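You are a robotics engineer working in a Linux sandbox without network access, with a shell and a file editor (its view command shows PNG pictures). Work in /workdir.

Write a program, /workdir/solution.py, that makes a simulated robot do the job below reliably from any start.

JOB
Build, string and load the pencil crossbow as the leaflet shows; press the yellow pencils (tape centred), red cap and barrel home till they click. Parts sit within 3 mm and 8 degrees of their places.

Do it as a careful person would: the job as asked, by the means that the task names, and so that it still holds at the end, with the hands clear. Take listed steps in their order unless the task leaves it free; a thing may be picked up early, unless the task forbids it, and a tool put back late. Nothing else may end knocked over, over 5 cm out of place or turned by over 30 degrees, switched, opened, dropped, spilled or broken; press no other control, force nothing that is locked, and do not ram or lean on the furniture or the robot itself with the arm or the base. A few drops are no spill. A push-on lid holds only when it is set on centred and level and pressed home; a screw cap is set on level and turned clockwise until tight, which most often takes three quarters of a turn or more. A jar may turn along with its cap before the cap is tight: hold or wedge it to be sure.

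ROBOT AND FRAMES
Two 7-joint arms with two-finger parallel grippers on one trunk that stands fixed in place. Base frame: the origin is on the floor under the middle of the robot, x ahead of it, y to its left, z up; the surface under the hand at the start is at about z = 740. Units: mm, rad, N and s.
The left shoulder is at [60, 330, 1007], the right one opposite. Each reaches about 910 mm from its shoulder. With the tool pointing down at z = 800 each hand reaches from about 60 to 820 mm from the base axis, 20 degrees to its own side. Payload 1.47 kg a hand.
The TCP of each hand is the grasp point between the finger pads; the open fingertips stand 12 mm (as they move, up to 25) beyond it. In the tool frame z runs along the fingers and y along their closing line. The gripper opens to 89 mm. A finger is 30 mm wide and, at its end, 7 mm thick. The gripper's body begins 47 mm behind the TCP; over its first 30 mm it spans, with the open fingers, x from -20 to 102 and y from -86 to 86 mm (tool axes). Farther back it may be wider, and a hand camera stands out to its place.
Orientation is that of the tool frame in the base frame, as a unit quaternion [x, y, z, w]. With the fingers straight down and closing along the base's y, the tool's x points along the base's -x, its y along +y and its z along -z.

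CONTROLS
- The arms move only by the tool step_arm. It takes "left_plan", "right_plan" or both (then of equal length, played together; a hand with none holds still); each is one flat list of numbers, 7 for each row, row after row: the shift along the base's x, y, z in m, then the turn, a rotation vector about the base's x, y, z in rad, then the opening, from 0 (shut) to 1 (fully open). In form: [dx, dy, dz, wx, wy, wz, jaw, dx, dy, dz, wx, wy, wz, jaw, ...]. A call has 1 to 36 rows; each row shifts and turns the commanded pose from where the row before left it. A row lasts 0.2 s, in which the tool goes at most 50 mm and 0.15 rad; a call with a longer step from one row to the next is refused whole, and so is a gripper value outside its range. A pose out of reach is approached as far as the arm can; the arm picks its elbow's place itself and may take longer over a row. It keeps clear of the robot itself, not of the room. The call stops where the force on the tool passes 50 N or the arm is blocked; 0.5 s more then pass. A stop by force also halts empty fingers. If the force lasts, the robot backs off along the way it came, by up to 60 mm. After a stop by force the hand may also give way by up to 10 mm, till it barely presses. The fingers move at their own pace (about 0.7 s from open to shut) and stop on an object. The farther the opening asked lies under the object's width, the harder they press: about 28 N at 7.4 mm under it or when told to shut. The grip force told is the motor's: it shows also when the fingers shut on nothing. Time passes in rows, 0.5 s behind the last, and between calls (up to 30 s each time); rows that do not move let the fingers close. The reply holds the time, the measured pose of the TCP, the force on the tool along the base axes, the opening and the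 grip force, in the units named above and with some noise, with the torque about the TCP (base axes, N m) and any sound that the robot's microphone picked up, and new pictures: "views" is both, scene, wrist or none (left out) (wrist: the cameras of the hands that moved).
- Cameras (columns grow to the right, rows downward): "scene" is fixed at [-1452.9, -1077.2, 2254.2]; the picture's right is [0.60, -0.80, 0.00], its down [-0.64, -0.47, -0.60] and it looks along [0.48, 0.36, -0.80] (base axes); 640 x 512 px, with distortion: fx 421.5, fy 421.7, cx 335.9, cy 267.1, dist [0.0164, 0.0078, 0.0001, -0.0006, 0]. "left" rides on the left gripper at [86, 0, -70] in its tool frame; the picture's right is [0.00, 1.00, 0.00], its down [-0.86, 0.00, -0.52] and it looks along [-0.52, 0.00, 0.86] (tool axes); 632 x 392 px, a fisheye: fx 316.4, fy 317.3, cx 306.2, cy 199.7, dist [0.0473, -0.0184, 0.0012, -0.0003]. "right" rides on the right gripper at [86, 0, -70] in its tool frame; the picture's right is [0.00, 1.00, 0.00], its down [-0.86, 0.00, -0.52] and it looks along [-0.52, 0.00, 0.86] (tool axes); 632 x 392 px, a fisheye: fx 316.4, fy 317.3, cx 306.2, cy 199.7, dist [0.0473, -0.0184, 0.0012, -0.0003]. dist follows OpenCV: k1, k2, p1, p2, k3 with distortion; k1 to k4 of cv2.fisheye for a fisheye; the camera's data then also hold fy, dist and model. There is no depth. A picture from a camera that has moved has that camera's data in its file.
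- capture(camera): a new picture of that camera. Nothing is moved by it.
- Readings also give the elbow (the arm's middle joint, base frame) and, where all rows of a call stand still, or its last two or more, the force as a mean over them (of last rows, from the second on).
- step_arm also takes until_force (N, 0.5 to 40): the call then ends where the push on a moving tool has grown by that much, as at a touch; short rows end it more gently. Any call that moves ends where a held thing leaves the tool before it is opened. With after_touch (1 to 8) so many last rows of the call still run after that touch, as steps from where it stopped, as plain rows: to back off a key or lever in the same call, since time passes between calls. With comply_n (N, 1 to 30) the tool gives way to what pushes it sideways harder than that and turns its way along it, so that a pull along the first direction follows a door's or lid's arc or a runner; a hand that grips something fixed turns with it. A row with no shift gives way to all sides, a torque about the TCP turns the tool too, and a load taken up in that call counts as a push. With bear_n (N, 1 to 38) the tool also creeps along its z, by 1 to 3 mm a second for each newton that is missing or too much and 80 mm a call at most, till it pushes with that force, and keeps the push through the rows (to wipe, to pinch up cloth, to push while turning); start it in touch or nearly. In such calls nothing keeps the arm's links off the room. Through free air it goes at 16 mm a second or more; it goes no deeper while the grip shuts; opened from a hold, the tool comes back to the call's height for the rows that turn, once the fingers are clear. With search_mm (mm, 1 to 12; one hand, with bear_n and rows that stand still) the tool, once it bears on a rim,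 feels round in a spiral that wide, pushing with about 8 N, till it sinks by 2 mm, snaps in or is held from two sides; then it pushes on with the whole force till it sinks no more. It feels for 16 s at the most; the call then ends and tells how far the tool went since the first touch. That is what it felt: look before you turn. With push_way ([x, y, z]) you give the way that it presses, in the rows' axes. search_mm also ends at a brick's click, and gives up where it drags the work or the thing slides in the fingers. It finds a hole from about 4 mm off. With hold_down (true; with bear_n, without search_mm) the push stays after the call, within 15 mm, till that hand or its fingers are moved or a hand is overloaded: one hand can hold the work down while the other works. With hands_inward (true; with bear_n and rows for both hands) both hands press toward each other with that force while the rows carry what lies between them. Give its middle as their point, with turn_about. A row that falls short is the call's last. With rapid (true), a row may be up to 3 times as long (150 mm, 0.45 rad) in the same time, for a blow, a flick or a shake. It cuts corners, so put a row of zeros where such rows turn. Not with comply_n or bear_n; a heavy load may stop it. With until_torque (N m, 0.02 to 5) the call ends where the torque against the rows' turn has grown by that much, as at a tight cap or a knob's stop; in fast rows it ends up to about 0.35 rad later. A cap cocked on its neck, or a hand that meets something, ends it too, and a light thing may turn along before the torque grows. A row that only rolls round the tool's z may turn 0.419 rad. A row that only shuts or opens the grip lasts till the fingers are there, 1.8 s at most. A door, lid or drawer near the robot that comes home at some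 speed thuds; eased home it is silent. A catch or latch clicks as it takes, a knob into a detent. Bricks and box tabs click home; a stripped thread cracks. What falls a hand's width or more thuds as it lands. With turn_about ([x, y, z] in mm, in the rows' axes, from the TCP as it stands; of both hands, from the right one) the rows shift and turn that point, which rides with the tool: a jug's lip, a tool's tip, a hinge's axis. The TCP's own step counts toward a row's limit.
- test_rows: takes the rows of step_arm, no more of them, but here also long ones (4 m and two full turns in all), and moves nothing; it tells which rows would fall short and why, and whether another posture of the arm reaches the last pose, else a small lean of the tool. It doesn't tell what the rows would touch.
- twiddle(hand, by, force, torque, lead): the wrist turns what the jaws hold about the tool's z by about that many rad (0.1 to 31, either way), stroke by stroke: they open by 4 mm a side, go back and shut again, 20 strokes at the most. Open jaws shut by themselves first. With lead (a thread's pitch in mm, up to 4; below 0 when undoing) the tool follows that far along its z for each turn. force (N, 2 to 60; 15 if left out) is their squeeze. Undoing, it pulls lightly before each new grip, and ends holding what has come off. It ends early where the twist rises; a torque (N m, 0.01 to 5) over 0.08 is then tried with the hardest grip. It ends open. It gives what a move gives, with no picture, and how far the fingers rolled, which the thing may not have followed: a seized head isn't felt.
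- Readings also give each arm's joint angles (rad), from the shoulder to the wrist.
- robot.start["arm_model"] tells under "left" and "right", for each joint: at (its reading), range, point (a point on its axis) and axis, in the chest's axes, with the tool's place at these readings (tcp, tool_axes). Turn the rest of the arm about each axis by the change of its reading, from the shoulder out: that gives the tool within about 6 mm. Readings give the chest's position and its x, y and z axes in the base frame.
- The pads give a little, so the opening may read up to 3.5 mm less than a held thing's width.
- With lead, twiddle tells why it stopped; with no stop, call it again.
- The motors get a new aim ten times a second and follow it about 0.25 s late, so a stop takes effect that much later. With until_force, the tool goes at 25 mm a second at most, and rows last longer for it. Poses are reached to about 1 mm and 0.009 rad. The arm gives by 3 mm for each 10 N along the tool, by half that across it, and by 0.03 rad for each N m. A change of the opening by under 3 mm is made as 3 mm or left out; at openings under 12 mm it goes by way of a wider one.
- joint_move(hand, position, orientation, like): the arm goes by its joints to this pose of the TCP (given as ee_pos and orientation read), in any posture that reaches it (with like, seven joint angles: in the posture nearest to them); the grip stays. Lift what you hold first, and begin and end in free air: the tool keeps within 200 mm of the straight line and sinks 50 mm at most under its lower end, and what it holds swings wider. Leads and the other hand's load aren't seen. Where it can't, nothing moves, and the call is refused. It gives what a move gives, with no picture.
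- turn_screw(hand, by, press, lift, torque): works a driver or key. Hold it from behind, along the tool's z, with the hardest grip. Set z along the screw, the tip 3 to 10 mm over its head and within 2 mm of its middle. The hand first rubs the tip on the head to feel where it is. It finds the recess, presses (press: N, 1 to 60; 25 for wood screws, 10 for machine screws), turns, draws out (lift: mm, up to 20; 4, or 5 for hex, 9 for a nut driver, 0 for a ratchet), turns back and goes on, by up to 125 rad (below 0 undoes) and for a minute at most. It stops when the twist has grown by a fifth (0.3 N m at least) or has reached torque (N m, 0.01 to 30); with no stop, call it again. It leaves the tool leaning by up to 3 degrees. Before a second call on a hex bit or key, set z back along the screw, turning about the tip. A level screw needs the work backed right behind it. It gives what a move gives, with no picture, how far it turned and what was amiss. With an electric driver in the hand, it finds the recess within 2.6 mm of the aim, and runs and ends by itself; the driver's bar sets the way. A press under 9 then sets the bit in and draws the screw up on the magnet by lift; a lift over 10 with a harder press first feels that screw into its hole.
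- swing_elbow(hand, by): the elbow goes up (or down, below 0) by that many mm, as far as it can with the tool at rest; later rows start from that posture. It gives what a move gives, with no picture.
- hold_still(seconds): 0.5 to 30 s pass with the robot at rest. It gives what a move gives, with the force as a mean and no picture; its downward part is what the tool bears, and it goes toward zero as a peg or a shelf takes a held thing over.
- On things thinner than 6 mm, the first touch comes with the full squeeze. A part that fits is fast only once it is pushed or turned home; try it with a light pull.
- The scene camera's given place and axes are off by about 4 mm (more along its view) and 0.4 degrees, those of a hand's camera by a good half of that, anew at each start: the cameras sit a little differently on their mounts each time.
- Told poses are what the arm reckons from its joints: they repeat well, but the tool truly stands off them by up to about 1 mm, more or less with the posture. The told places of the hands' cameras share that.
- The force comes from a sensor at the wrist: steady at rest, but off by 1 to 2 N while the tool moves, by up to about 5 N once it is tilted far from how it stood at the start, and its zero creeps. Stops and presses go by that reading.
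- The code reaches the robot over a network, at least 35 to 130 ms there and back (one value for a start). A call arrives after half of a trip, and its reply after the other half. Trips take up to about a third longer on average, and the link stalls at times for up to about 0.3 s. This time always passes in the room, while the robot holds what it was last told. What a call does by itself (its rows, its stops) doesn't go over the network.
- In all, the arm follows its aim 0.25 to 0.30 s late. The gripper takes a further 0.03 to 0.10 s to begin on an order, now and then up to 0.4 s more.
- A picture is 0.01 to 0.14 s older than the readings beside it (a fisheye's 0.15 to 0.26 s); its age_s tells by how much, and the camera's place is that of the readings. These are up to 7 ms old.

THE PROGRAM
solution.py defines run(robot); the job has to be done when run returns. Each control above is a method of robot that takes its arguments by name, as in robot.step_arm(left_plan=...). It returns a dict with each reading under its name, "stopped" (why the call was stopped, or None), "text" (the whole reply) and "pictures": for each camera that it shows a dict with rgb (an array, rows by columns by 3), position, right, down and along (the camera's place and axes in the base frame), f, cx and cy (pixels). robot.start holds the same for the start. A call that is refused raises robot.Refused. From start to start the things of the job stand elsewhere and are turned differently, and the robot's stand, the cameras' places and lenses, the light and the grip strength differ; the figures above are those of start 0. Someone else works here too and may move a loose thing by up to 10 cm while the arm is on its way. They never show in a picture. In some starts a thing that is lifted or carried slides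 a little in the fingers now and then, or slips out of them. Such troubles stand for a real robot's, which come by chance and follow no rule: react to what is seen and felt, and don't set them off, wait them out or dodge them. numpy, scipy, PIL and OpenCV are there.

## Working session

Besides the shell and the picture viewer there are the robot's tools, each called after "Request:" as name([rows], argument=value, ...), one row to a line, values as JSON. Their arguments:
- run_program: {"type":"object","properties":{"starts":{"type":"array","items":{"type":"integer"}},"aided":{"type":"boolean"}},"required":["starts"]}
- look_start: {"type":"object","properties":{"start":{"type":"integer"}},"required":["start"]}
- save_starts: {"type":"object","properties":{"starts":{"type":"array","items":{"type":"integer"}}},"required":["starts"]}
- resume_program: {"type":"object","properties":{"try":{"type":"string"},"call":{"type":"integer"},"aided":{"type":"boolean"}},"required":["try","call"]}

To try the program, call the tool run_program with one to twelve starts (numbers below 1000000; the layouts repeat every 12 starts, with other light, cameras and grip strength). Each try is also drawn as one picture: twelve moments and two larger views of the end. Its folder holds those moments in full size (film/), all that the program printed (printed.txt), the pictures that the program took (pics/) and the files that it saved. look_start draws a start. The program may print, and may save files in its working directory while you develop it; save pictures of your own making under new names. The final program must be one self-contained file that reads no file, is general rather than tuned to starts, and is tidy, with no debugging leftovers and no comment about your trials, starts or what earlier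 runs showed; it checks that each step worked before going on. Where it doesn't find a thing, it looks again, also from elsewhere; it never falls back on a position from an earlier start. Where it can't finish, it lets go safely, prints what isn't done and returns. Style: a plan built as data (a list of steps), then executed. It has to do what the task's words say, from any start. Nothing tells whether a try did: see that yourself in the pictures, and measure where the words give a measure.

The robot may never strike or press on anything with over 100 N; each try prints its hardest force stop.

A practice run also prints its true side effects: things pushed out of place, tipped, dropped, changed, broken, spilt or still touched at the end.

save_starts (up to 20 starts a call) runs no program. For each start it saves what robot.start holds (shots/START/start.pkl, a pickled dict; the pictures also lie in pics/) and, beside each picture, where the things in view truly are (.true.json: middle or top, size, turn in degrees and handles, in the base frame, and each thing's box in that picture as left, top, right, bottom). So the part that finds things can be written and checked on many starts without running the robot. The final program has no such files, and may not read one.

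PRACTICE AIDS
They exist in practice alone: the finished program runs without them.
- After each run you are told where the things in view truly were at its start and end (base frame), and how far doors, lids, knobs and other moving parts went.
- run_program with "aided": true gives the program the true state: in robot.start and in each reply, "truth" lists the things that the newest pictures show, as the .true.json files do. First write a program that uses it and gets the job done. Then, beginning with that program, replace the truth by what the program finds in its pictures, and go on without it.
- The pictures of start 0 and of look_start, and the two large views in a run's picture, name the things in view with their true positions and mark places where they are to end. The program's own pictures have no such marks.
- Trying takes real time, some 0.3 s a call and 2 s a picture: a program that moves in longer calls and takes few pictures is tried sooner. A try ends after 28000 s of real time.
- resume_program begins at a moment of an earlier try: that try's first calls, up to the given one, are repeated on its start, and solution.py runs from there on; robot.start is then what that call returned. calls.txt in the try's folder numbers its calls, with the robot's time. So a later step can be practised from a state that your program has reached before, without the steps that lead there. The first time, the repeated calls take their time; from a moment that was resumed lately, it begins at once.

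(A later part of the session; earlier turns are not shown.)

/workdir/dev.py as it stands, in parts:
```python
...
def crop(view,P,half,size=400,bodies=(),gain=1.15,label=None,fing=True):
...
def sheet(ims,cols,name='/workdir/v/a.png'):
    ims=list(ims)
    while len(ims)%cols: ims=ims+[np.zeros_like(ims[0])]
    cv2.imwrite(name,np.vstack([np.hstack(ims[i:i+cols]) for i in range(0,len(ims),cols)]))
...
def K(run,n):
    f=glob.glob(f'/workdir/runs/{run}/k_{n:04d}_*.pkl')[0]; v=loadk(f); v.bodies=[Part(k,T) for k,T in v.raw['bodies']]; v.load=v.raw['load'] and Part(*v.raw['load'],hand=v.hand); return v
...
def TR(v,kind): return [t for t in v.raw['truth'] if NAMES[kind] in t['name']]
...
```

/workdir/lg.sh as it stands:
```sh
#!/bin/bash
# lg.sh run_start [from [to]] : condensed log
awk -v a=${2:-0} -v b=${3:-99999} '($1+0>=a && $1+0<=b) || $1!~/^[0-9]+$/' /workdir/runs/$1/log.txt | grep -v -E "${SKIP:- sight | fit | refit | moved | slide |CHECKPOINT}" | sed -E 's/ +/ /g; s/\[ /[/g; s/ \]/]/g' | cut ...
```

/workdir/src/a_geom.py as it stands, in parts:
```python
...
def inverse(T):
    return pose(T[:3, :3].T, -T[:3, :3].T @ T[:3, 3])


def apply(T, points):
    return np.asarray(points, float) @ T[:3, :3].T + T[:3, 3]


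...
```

```bash
cd /workdir; for s in 113 116; do echo "=== $s"; n=$(grep "STEP second_tip" runs/024_start$s/log.txt | head -1 | awk '{print $1}'); m=$(grep "STEP check_string" runs/024_start$s/log.txt | head -1 | awk '{print $1}'); SKIP=" sight | fit | refit | moved |CHECKPOINT" ./lg.sh 024_start$s $n $m | tail -38 | cut -c1-150; done; grep -h "verify left band" runs/02[34]*/log.txt | cut -c1-100
```

```text
=== 113
 935 verify right tip [0.15 -0.31 -0.46 0.1 -0.64 0.41] [0.77, 0.77] ERR [0.96 0.75 -0.68] true yaw -89.0 tilt 0
 935 STEP second_tip left tip 0 1199.2
 950 studied tip [554.5 98.19 780.21] tilt 0.4 yaw -140.1 0.8 ERR [-0.5 1.19 0.21] true yaw 130.0 tilt 0
 950 choose tip 168 312 1 1 left cost 0.29 w 6.2 open 17.2 drop 0.0 tip [-5.45 0. 13.99] lean 0>0 yaw -103>-66 seatcost 0.0
 956 last look [0.25 0.68 -0. 0.02 -0.03 -0.] 0.83 0.8
 963 picked [-0.12 0.59 -0.64 0.12 -0.13 0.05] opening 5.6 width 6.2 force [0.5 0.5 0.5]
 972 lowered [-0.63 0.55 -0.04 -0.14 0.29 0.32] touch
 984 studied tip [563.13 124.68 780.29] tilt 0.3 yaw -103.7 0.87 ERR [0.13 -0.32 0.29] true yaw 166.0 tilt 0
 984 choose tip 4188 581 24 4 right cost 2.74 w 23 open 34 drop 0.0 tip [-0.33 0. -2.48] lean 8>8 yaw -104>-179 seatcost 0.0
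 993 last look [-0.61 -0.31 -0. 0.04 -0.02 -0.04] 0.73 0.87
1000 picked [0.02 0.21 -0.7 0.29 0.22 0.14] opening 22.9 width 23 force [0.3 -0.2 0.3]
1004 hold 3.1 [-150. -50. 29.65] [566.12 173.34 793.39 -0.2 -0.17 0. -45.]
1011 held [-0.21 -0.2 -0.08 -0.26 -0.14 -0.12] [-8. 3. 20.5]
1012 in hand [-0.03 -0.12 -0.07 0. -0.09 0.01] 0.68 slid [0.77 -0.12 -1.12 -0. -1.38 0.02] 0.74 ERR [-0.11 0.64 0.03] true yaw 92.0 tilt 0
1012 guides -0.24 [0.04 0.02] [0.48, 0.51]
1017 touch [0.7 0.1 0.23 -0.13 -0.04 0.18] True
1025 slide [-22.8 0.18 -0.64 0.05 -0.04 -0.52] F [0. 0. 0.] M [0.06 -0.11 -0.03]
1026 slide [-22.01 -0.03 -1.04 0.05 -0.04 -0.52] F [0.1 -0. -0.1] M [0.05 -0.09 -0.03]
1027 slide [-21. 0.15 -0.64 0.05 -0.04 -0.52] F [0. 0.1 -0.1] M [0.04 -0.1 -0.03]
1028 slide [-20.4 0.13 -0.94 0.05 -0.04 -0.52] F [-0.3 0.11 -0.1] M [0.05 -0.12 -0.03]
1029 slide [-18.8 0.3 -0.94 0.05 -0.04 -0.52] F [-0.6 0.01 0.1] M [0.07 -0.15 -0.03]
1030 slide [-17.61 -0.13 -0.04 0.06 -0.04 -0.4] F [-0.2 0. -0.] M [0.05 -0.1 -0.03]
1031 slide [-16.56 -0.15 -0.55 0.06 -0.16 -0.4] F [0.1 -0.1 0.] M [0.07 -0.07 -0.03]
1032 slide [-15.92 -0.47 -0.54 0.06 -0.04 -0.4] F [0. 0.1 -0.2] M [0.03 -0.05 -0.03]
1033 slide [-15.11 -0.08 -0.94 0.06 -0.04 -0.4] F [-0.89 0.42 0.5] M [0.03 -0.09 -0.03]
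1034 slide [-13.21 -0.02 -0.24 0.06 -0.04 -0.4] F [-0.3 -0.19 -0.5] M [0.06 -0.08 -0.03]
1035 slide [-11.51 -0.16 -0.64 0.06 -0.04 -0.4] F [-0.31 -0.49 -0.2] M [0.04 -0.06 -0.03]
1036 slide [-9. 0.09 -0.54 0.06 -0.04 -0.4] F [-2.33 -1.45 0.5] M [0.05 -0.1 -0.03]
1037 slide [-5.76 -0.28 -0.65 0.06 -0.16 -0.4] F [-0.39 0.41 1.5] M [0.07 -0.16 -0.03]
1038 slide [-3.01 -0.24 -0.74 0.06 -0.04 -0.4] F [-2.01 -0.66 1.] M [0.03 -0.1 -0.02]
1039 slide [-1.61 -0.27 -0.54 0.06 -0.04 -0.4] F [-0.8 0.02 1.1] M [0.02 -0.07 -0.02]
1040 slide [-1.11 -0.28 -0.54 0.06 -0.04 -0.4] F [-2.3 -0.15 0.6] M [0.04 -0.06 -0.02]
1041 slide [-0.15 -0.2 -0.53 0.06 0.07 -0.4] F [-3.51 -0.33 0.5] M [0.02 -0.01 0.]
1042 slide [-0.09 -0. -0.41 0.06 0.41 -0.4] F [-4.82 -1.1 -0.7] M [0.03 0.02 0.]
1043 slide [0.06 0.1 -0.51 0.06 0.54 -0.52] F [-5.91 -0.37 -0.1] M [0.06 -0.01 -0.01]
1058 verify left tip [0.16 -0.35 0.1 -0.14 2.09 0.17] [0.74, 0.74] ERR [-0.38 1.04 -0.07] true yaw 91.0 tilt 3
1058 STEP check_string left tip 0 1369.4
=== 116
 921 verify right tip [0.14 0.51 0.06 -0.18 0.09 0.13] [0.79, 0.79] ERR [-0.34 0.12 -0.13] true yaw -97.0 tilt 0
 921 STEP second_tip left tip 0 1258.4
 936 studied tip [331.3 77.71 780.71] tilt 0.0 yaw -159.1 0.77 ERR [0.3 -0.29 0.71] true yaw 111.0 tilt 0
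 936 choose tip 168 336 1 1 left cost 0.36 w 6.2 open 17.2 drop 0.0 tip [-5.45 -0. 13.99] lean 0>0 yaw 67>114 seatcost 0.0
 942 last look [0.31 -0.06 -0. -0.01 0.02 0.02] 0.71 0.77
 949 picked [-0.18 0.02 0.36 0.41 -0. -0.17] opening 5.3 width 6.2 force [0.3 -1. 0.8]
 958 lowered [0.33 0.34 0.82 -0.18 -0.32 -0.11] touch
 970 studied tip [342.74 100.96 780.35] tilt 0.0 yaw -114.5 0.71 ERR [-0.26 -0.04 0.35] true yaw 156.0 tilt 0
 970 choose tip 4188 1128 12 1 right cost 1.31 w 23 open 34 drop 0.0 tip [0. 0. -5.5] lean 0>0 yaw -114>172 seatcost 0.0
 979 last look [-0.19 0.06 0. 0. -0.08 0.03] 0.79 0.71
 986 picked [0.82 0.06 0.92 0.06 -0.1 -0.1] opening 22.9 width 23 force [0.8 -0.2 0.4]
 990 hold 3.4 [-120. -68. 26.] [335.23 117.68 790.6 0. -0. 0. 0.]
 997 held [-0.11 -0.4 0.04 -0. 0. -0.11] [-5.8 3.9 18.8]
 998 in hand [0.13 -0.16 -0.02 0.01 0. 0.02] 0.75 slid [0.56 -0.15 -0.46 0.01 -0.02 0.03] 0.76 ERR [-0.5 0.29 0.03] true yaw 83.0 tilt 0
 998 guides -0.02 [-0.02 -0.01] [0.6, 0.63]
1003 touch [0.99 0.03 0.64 0.15 -0.22 0.1] True
1011 slide [-22.64 0.1 0.15 0.36 0.02 0.1] F [0. 0. 0.] M [0.02 -0.16 0.01]
1012 slide [-21.91 -0.04 0.55 0.25 0.01 0.1] F [0.27 0.24 -0.4] M [-0.02 -0.11 0.02]
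1013 slide [-20.53 0.14 0.25 0.25 0.01 0.1] F [0.19 0.13 0.] M [-0.02 -0.1 0.02]
1014 slide [-19.83 0.23 0.55 0.25 0.01 0.1] F [0.07 0.21 -0.3] M [-0.02 -0.1 0.02]
1015 slide [-19.3 0. 0.65 0.25 0.01 0.1] F [-0.04 0.3 -0.2] M [-0.03 -0.13 0.02]
1016 slide [-17.57 -0.07 0.05 0.25 0.01 0.1] F [0.07 0.21 -0.1] M [-0.01 -0.09 0.02]
1017 slide [-17.19 0.08 0.15 0.25 0.01 0.1] F [-0.14 0.28 -0.5] M [0. -0.09 0.02]
1018 slide [-16.2 0.21 0.15 0.25 0.01 0.1] F [-0.51 0.03 -1.] M [0.03 -0.08 0.03]
1019 slide [-14.29 0.26 0.25 0.25 0.01 0.1] F [-0.42 0.15 -0.8] M [0.03 -0.12 0.02]
1020 slide [-12.86 0.15 -0.54 0.25 0.01 0.1] F [-0.72 0.11 -0.2] M [0.01 -0.14 0.03]
1021 slide [-10.58 0.45 -0.44 0.25 0.01 0.1] F [-0.19 -0.13 -0.2] M [0.02 -0.09 0.02]
1022 slide [-8.06 0.48 0.06 0.25 0.01 0.1] F [-0.34 -0.45 -0.4] M [0.03 -0.09 0.02]
1023 slide [-5.05 0.57 -0.44 0.25 0.01 0.1] F [-0.32 0.16 -0.3] M [0.01 -0.05 0.03]
1024 slide [-2.21 0.44 -0.14 0.25 0.01 0.1] F [-0.39 -0.86 -0.4] M [0.04 -0.03 0.03]
1025 slide [-0.71 0.54 -0.14 0.25 0.01 0.1] F [-0.44 -0.46 -0.4] M [0.02 -0.03 0.02]
1026 slide [-0.27 0.3 -0.54 0.25 0.01 0.1] F [-0.91 -0.02 0.3] M [0.02 -0.09 0.03]
1027 slide [-0.16 0.41 -0.35 0.23 0.24 -0.02] F [-4.32 -0.87 -1.4] M [0.02 0. 0.01]
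1028 slide [-0.16 0.41 -0.35 0.23 0.24 -0.02] F [-5.07 -0.57 -0.6] M [0.01 0. 0.01]
1043 verify left tip [-0.01 0.09 0.22 0.08 1.39 -0.03] [0.82, 0.82] ERR [0.03 -0.07 0.06] true yaw 82.0 tilt 2
1043 STEP check_string left tip 0 1427.9
 622    verify left band [-1.67 -0.07 -0.06 -0.26  0.55  0.82] [0.76, 0.81] ERR [ 0.1  -0.25  0.54] 
 580    verify left band [-1.14 -0.46 -0.15  0.48  0.76  1.37] [0.79, 0.79] ERR [-0.78  0.47  0.45] 
 544    verify left band [-0.03 -0.07  0.01 -1.32  0.    0.04] [0.78, 0.78] ERR [-0.36 -0.38 -0.39] 
 576    verify left band [-0.21  0.22 -0.28  0.21  0.07 -0.13] [0.8, 0.79] ERR [-0.55 -0.07  0.32] t
 558    verify left band [ 0.05 -0.03 -0.13  0.32  1.11  0.3 ] [0.76, 0.76] ERR [-0.31  0.45  0.47] 
1162    verify left band [ 8.48 -0.21 -0.35  0.2  -0.3  -2.55] [0.24, 0.68] ERR [-1.09  0.15  0.24] 
 549    verify left band [ 0.    0.09 -0.1   0.15  0.97  1.9 ] [0.79, 0.79] ERR [-0.42 -0.67  0.5 ] 
 552    verify left band [ 1.13  0.18 -0.09 -0.01  1.23 -0.13] [0.78, 0.79] ERR [-0.02  0.17  0.51] 
1198    verify left band [ 8.18  0.15 -0.11  1.16  0.26 -0.1 ] [0.53, 0.76] ERR [-0.42 -0.93  0.49] 
 645    verify left band [-0.67 -0.15 -0.07  0.13  1.07  0.51] [0.79, 0.79] ERR [-1.22  0.04  0.53] 
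```

```bash
cd /workdir; export OMP_NUM_THREADS=1; cat > t.py <<'E'
from rg import *
for run in ('024_start113','024_start116','023_start12','023_start13'):
    print(run); last=None
    for f in sorted(glob.glob(f'runs/{run}/k_*.pkl')):
        n=int(f.split('/k_')[1][:4])
        if n<540: continue
        v=K(run,n); J=[b for b in v.bodies if b.kind=='jig'][0].T
        ys=sorted(round(float(apply(inverse(J),t['centre'])[1]),1) for t in TR(v,'band'))
        ys=[y for y in ys if 30<y<80]
        if ys and (last is None or abs(ys[0]-last)>1.5): print('  ',n,v.tag,v.hand,ys); last=ys[0]
        elif ys: lastn=n; print('.',n,end='') if 900<n<1060 else 0
E
python t.py
```

```text
024_start113
   541 finishslide right [54.7]
   680 study right [52.9]
   701 lastlook right [54.5]
   921 finishslide right [52.5]
. 932. 935. 944. 947. 950. 956. 978. 981. 984. 993. 1012   1044 finishslide right [46.1]
. 1055. 1058024_start116
   549 verify right [53.3]
. 907. 918. 921. 930. 933. 936. 942. 964. 967. 970. 979. 998   1029 finishslide right [45.9]
. 1040. 1043. 1046. 1049. 1057023_start12
023_start13
```

```bash
cd /workdir; export OMP_NUM_THREADS=1; cat > t.py <<'E'
from rg import *
ims=[]
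for run,ns in (('024_start113',(1012,1044,1055)),('024_start116',(998,1029,1040))):
    for n in ns:
        v=K(run,n); J=[b for b in v.bodies if b.kind=='jig'][0].T
        ims.append(crop(v,apply(J,[0,60,60]),48,420,label=f'{run[-3:]} {n}'))
sheet(ims,3)
E
python t.py
```

```text
(no output)
```

View /workdir/v/a.png

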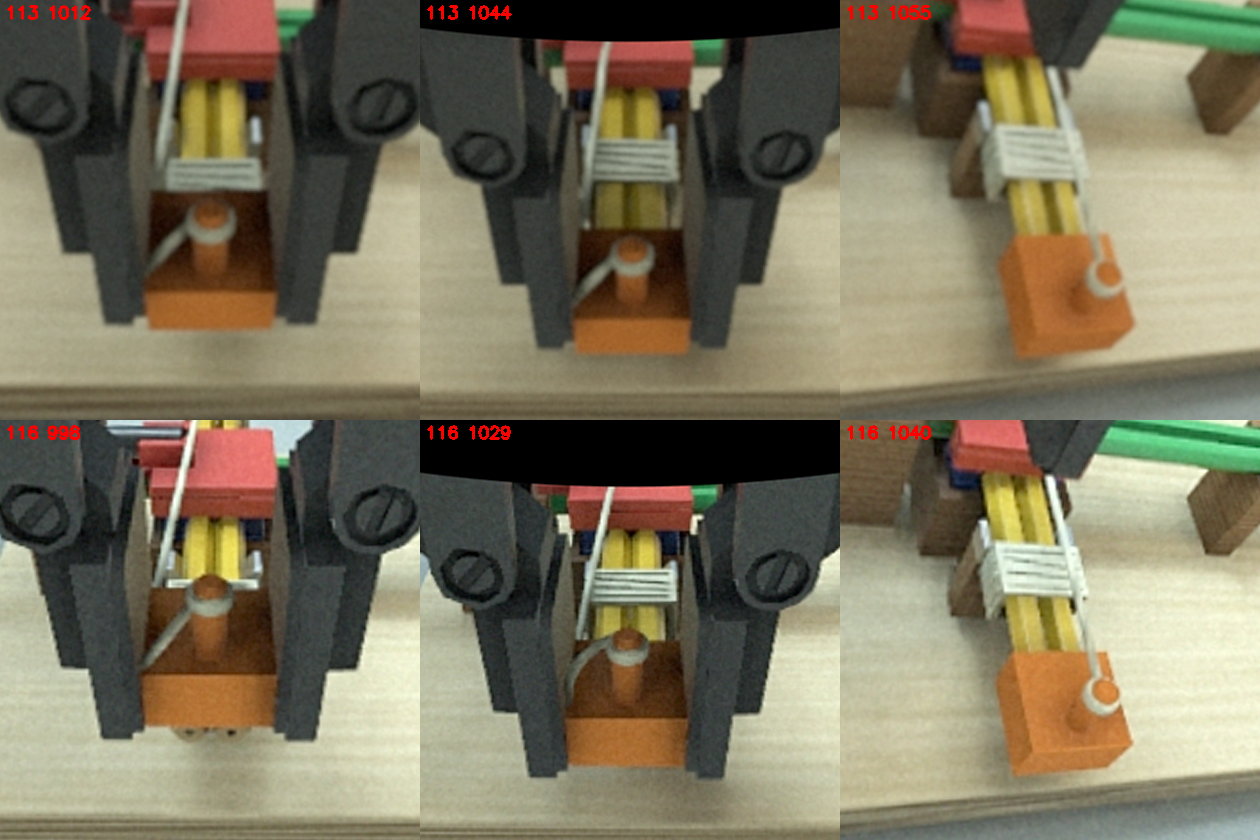

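```bash
cd /workdir; grep -H "heard" runs/02[34]*/log.txt | grep -v "'snap'" | cut -c1-200 | head -20; echo; grep -H "stopped" runs/02[34]*/log.txt | cut -c1-220 | sed -E 's/runs\/(0..)_start/\1 /' | head -40; echo; grep -h "pressed" runs/024*/log.txt | cut -c1-110 | head -50
```

```text
runs/024_start115/log.txt:1983    # 3071.6 {'heard': 'thud, thud'}
runs/024_start118/log.txt: 872    # 1136.0 {'stopped': 'stopped in row 8 (left hand): the held thing left the tool; the commanded pose is now the measured one', 'heard': 'thud'}

023 18/log.txt:1248    # 1860.0 {'stopped': 'stopped in row 2 (right hand): the held thing left the tool; the commanded pose is now the measured one'}
024 108/log.txt: 345    # 395.1 {'stopped': 'stopped in row 6 (right hand): the held thing left the tool; the commanded pose is now the measured one'}
024 110/log.txt: 339    # 421.2 {'stopped': 'stopped in row 10 (right hand): the held thing left the tool; the commanded pose is now the measured one'}
024 113/log.txt:1280    # 1654.6 {'stopped': 'stopped in row 6 (left hand): the force on the tool passed its limit at 65 N (the readings are from after the stop); the commanded pose is now the measured one'}
024 113/log.txt:1282    # 1656.4 {'stopped': 'stopped in row 6 (left hand): the force on the tool passed its limit at 50 N (the readings are from after the stop); the commanded pose is now the measured one'}
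024 113/log.txt:1284    # 1658.2 {'stopped': 'stopped in row 6 (left hand): the force on the tool passed its limit at 50 N (the readings are from after the stop); the commanded pose is now the measured one'}
024 113/log.txt:1286    # 1660.1 {'stopped': 'stopped in row 7 (left hand): the force on the tool passed its limit at 62 N (the readings are from after the stop); the commanded pose is now the measured one'}
024 113/log.txt:1287    # 1661.0 {'stopped': 'stopped (left hand): the force on the tool passed its limit at 50 N (the readings are from after the stop); the commanded pose is now the measured one', 'stopped (l
024 113/log.txt:1295    # 1672.8 {'stopped': 'stopped in row 20 (left hand): the force on the tool passed its limit at 50 N (the readings are from after the stop); the commanded pose is now the measured one'}
024 113/log.txt:1297    # 1680.5 {'stopped': 'stopped in row 36 (left hand): the force on the tool passed its limit at 54 N (the readings are from after the stop); the commanded pose is now the measured one'}
024 113/log.txt:1299    # 1687.9 {'stopped': 'stopped in row 35 (left hand): the force on the tool passed its limit at 51 N (the readings are from after the stop); the commanded pose is now the measured one'}
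024 113/log.txt:1301    # 1695.3 {'stopped': 'stopped in row 35 (left hand): the force on the tool passed its limit at 50 N (the readings are from after the stop); the commanded pose is now the measured one'}
024 113/log.txt:1303    # 1702.8 {'stopped': 'stopped in row 35 (left hand): the force on the tool passed its limit at 50 N (the readings are from after the stop); the commanded pose is now the measured one'}
024 113/log.txt:1304    # 1703.8 {'stopped': 'stopped (left hand): the force on the tool passed its limit at 50 N (the readings are from after the stop); the commanded pose is now the measured one', 'stopped (l
024 113/log.txt:1305    # 1704.8 {'stopped': 'stopped (left hand): the force on the tool passed its limit at 50 N (the readings are from after the stop); the commanded pose is now the measured one', 'stopped (l
024 113/log.txt:1306    # 1705.7 {'stopped': 'stopped (left hand): the force on the tool passed its limit at 50 N (the readings are from after the stop); the commanded pose is now the measured one', 'stopped (l
024 115/log.txt: 684    # 872.5 {'stopped': 'stopped in row 3 (right hand): the force on the tool passed its limit at 51 N (the readings are from after the stop); the commanded pose is now the measured one'}
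024 115/log.txt: 686    # 874.7 {'stopped': 'stopped in row 2 (right hand): the force on the tool passed its limit at 50 N (the readings are from after the stop); the commanded pose is now the measured one'}
024 115/log.txt: 760    # 1026.6 {'stopped': 'stopped in row 2 (left hand): the force on the tool passed its limit at 58 N (the readings are from after the stop); the commanded pose is now the measured one'}
024 115/log.txt: 830    # 1148.2 {'stopped': 'stopped in row 2 (left hand): the force on the tool passed its limit at 52 N (the readings are from after the stop); the commanded pose is now the measured one'}
024 115/log.txt: 960    # 1394.7 {'stopped': 'stopped in row 2 (left hand): the force on the tool passed its limit at 52 N (the readings are from after the stop); the commanded pose is now the measured one'}
024 116/log.txt:1225    # 1658.5 {'stopped': 'stopped in row 13 (right hand): the force on the tool passed its limit at 50 N (the readings are from after the stop); the commanded pose is now the measured one'}
024 118/log.txt: 872    # 1136.0 {'stopped': 'stopped in row 8 (left hand): the held thing left the tool; the commanded pose is now the measured one', 'heard': 'thud'}

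 175    pressed 12 [-0.37  1.05 -0.3   0.   -0.    0.02] [-0.9  0.1  1.4] 1
 232    pressed 19 [-0.43  1.63 -0.3  -0.25 -0.4  -0.45] [1.  0.7 3. ] 1
 200    pressed 12 [-0.18 -0.95  0.09 -0.08 -0.24 -0.24] [-0.2  0.   0.9] 0
 201    pressed 19 [ 0.22 -0.75  0.09 -0.08  0.25  0.17] [-1.5  0.3  2.4] 1
 177    pressed 12 [ 0.13  0.08 -0.33  0.   -0.01  0.03] [0.1 0.  1.1] 0
 178    pressed 19 [-0.76  0.32 -0.13  0.32 -0.01 -0.05] [-1.3  0.4  2.8] 1
 235    pressed 19 [-0.14 -1.05 -0.73  0.01  0.66  0.31] [-0.8  0.2  3.6] 1
 401    pressed 27 [-0.8   0.73  1.19  0.01  0.    0.18] [-0.2 -0.1  1.5] 1
 177    pressed 12 [-0.14  0.57  0.04 -0.02  0.15  0.12] [0.2 0.2 1.1] 0
 178    pressed 19 [-0.04  0.6   0.04 -0.09  0.06  0.28] [ 0.  -0.1  2.7] 1
 229    pressed 19 [ 0.   -0.1  -0.25 -0.04  0.33  0.21] [0.  0.4 3.8] 1
 370    pressed 27 [ 1.47 -0.14  1.01  0.1   0.01  0.14] [-0.3 -0.7  2. ] 1
 178    pressed 12 [-0.96  0.07  0.14  0.01  0.15  0.1 ] [-0.4  0.3  1.8] 1
 232    pressed 19 [ 0.13  2.78 -0.46 -0.01 -0.33  0.12] [ 0.7 -0.6  1.2] 1
 368    pressed 27 [ 0.78 -0.57  1.38  0.11 -0.    0.02] [0.  0.6 1.4] 1
 177    pressed 12 [-0.67  0.11 -0.14 -0.15 -0.33 -0.12] [0.  0.4 2.1] 1
 234    pressed 19 [ 0.03  1.1  -0.34 -0.4  -0.09  0.06] [0.8 0.6 1.2] 1
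 384    pressed 27 [ 0.51 -0.92  1.03  0.23 -0.12  0.16] [-0.9 -0.8  2.5] 1
 836    pressed 23 [ 1.12 -0.48  0.22  0.22  0.33 -0.07] [-0.4  0.5  2.1] 1
 176    pressed 12 [ 0.12 -0.5   0.14  0.07  0.09 -0.13] [-0.5  0.4  1.9] 0
 177    pressed 19 [ 0.01 -0.41  0.04  0.15  0.33  0.03] [-0.9  0.8  3.9] 1
 234    pressed 19 [ 0.77 -0.85  0.04  0.14  0.49  0.01] [-0.4  0.   0.6] 1
 369    pressed 27 [ 1.05  0.25  1.44 -0.11 -0.24  0.14] [-1.2  0.   2.8] 1
1419    pressed 23 [ 0.47  0.53  0.44 -0.02  0.45 -0.3 ] [-1.5 -0.1  3. ] 1
 178    pressed 12 [ 0.28 -0.57  0.05 -0.    0.   -0.04] [0.1 0.2 1.7] 0
 179    pressed 19 [ 0.26 -1.57 -0.05  0.02  0.33 -0.04] [0.5 0.2 2.2] 1
 236    pressed 19 [-0.31 -0.59  0.05  0.24 -0.1   0.23] [-1.   0.2  3.1] 1
 375    pressed 27 [-0.47  0.73  1.5  -0.23 -0.1  -0.06] [ 0.5 -0.6  1. ] 1
 814    pressed 23 [ 1.15  0.36  0.65 -0.25 -0.33  0.02] [-0.5  0.9  2.8] 1
 272    pressed 12 [-0.38  0.92 -0.15 -0.02  0.32 -0.04] [-0.1  0.5  0.4] 1
 329    pressed 19 [ 0.58 -0.56 -0.55 -0.02  0.33  0.06] [-1.3 -0.4  2.2] 1
 175    pressed 12 [-0.28  1.34  0.02  0.08  0.24 -0.03] [-0.1 -0.1  0.8] 0
 176    pressed 19 [-0.58  1.23 -0.08 -0.   -0.   -0.03] [ 0.6 -0.2  1.4] 1
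 233    pressed 19 [ 0.59 -0.31 -0.38 -0.    0.17  0.18] [-3.2  0.2  7.5] 1
 472    pressed 27 [ 0.78 -0.94 -0.25 -0.    0.11  0.04] [-1.  -0.8  2.7] 0
 473    pressed 34 [ 0.49 -1.25  0.85 -0.    0.11  0.04] [-1.6 -1.4  3.7] 1
```

```bash
cd /workdir; ./lg.sh 024_start116 1085 1190 | cut -c1-170;  ./lg.sh 024_start113 1125 1150 | cut -c1-170; ./lg.sh 024_start109 160 285 | cut -c1-170
```

```text
1122 shoved [-35.95 0.27 0.39 0.11 0.4 0.14] touch [0.3 -0.2 0.2]
1131 verify dart [-1.94 1.75 -1.34 0. -0.01 0.1] [0.22, 0.33] ERR [7.2 36.88 1.26] true yaw -98.0 tilt 17
1131 FAILURE the dart is not in its place load>verify
1131 STEP load dart 1 1531.4
1143 studied dart [373.87 -102.11 814.25] tilt 4.3 yaw -97.7 0.84 ERR [-0.13 -0.11 1.25] true yaw -98.0 tilt 17
1152 shoved [-28.43 -0.83 0.29 -0.32 0.02 0.33] touch [0.5 -0.1 0.2]
1161 verify dart [-1.16 0.56 0.29 -0. -0.81 0.48] [0.22, 0.18] ERR [4.92 28.04 1.44] true yaw -97.0 tilt 17
1161 FAILURE the dart is not in its place load>verify
1161 STEP load dart 2 1561.9
1167 studied dart [374.54 -94.27 814.71] tilt 2.5 yaw -96.1 0.79 ERR [-0.46 -0.27 0.71] true yaw -97.0 tilt 17
1177 shoved [-0.04 0.12 0.39 0.17 -0.01 -0.23] None [0.2 0. -0.1]
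1186 verify dart [1.22 -0.74 -1.32 0. 0.06 -0.8] [0.83, 0.83] ERR [-0.12 -0.12 0.31] true yaw -98.0 tilt 16
1186 STEP confirm right band 0 1591.2
1140 shoved [-0.12 -0.36 0.11 -0.02 0.01 -0.01] None [0.6 0.3 0.]
1149 verify dart [1.06 0.62 -1.39 0. 0.1 0.25] [0.53, 0.79] ERR [0.01 1.19 0.24] true yaw -89.0 tilt 11
1149 STEP confirm right band 0 1480.4
 164 verify first yellow pencil [-2.34 0.32 0.26 0. 0.09 -0.05] [0.71, 0.72] ERR [-0.43 0.26 -0.14] true yaw -91.0 tilt 0
 164 FAILURE the first yellow pencil is not in its place lay>verify
 164 STEP lay first yellow pencil 1 199.9
 170 studied yellow [510.34 35.07 797.91] tilt 0.1 yaw -1.1 0.7 ERR [-0.66 0.07 0.91] true yaw -91.0 tilt 0
 180 shoved [0.22 -0.26 -0.51 -0. 0.11 0.08] None [0.1 -0.2 -0.1]
 189 verify first yellow pencil [-1.13 0.36 0.26 0. 0.15 0.01] [0.7, 0.7] ERR [-1.22 0.17 -0.14] true yaw -91.0 tilt 0
 189 STEP press first yellow pencil 0 226.9
 200 pressed 12 [-0.18 -0.95 0.09 -0.08 -0.24 -0.24] [-0.2 0. 0.9] 0
 201 # 246.5 {'heard': 'snap'}
 201 pressed 19 [0.22 -0.75 0.09 -0.08 0.25 0.17] [-1.5 0.3 2.4] 1
 209 verify first yellow pencil [-0.07 0.23 0.15 0. 0.01 0.03] [0.77, 0.77] ERR [-0.84 0.02 -0.25] true yaw -91.0 tilt 0
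 209 STEP lay second yellow pencil 0 252.9
 216 studied yellow [496.62 446.87 766.07] tilt 0.1 yaw 15.6 0.72 ERR [1.62 -0.13 1.07] true yaw -74.0 tilt 0
 216 choose yellow 2688 1442 331 135 left cost 2.42 w 8 open 19 drop 8.0 tip [72. 0. -3.] lean 0>0 yaw -164>179 seatcost 0.0
 220 last look [-0.52 0.15 -0. -0.01 -0.02 0.01] 0.6 0.72
 227 picked [-0.24 0.28 0.1 0.05 -0.19 -0.28] opening 7.9 width 8 force [0.1 -0.1 -0.2]
 232 in hand [-0.33 -0.02 0.01 -0. -0.03 0.04] 0.46 slid [7.92 0.04 -10.23 -0. 0.54 0.02] 0.47 ERR [0.85 0.07 1.6] true yaw -91.0 tilt 1
 238 lowered [-0.21 0.25 -0.81 -0.12 -0.03 -0.37] touch
 247 verify second yellow pencil [-2.36 0.2 0.17 0. 0.05 -0.21] [0.66, 0.67] ERR [-0.13 0.25 -0.23] true yaw -91.0 tilt 0
 247 FAILURE the second yellow pencil is not in its place lay>verify
 247 STEP lay second yellow pencil 1 298.1
 253 studied yellow [521.76 36.71 802.04] tilt 3.8 yaw 177.1 0.53 ERR [7.76 1.71 5.04] true yaw -91.0 tilt 0
 253 choose yellow 2688 2814 820 91 right cost 2.27 w 8 open 19 drop 8.0 tip [-72. 0. -3.] lean 4>0 yaw -3>-1 seatcost 0.0
 261 last look [0.27 -1.33 0.02 0. 0.01 0.05] 0.27 0.53
 268 picked [0.53 -0.41 -0.44 0.14 0.01 0.07] opening 0.0 width 8 force [-0.5 0.1 0.]
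 270 FAILURE the fingers did not get hold of the yellow lay>fetch>pick
 270 STEP lay second yellow pencil 2 330.1
 281 studied yellow [510.97 43.28 797.44] tilt 0.2 yaw 178.8 0.61 ERR [-0.03 0.28 0.44] true yaw -91.0 tilt 0
 281 FAILURE no hand can get there lay>shove>upright_hand
 281 STEP lay second yellow pencil 3 341.9
```

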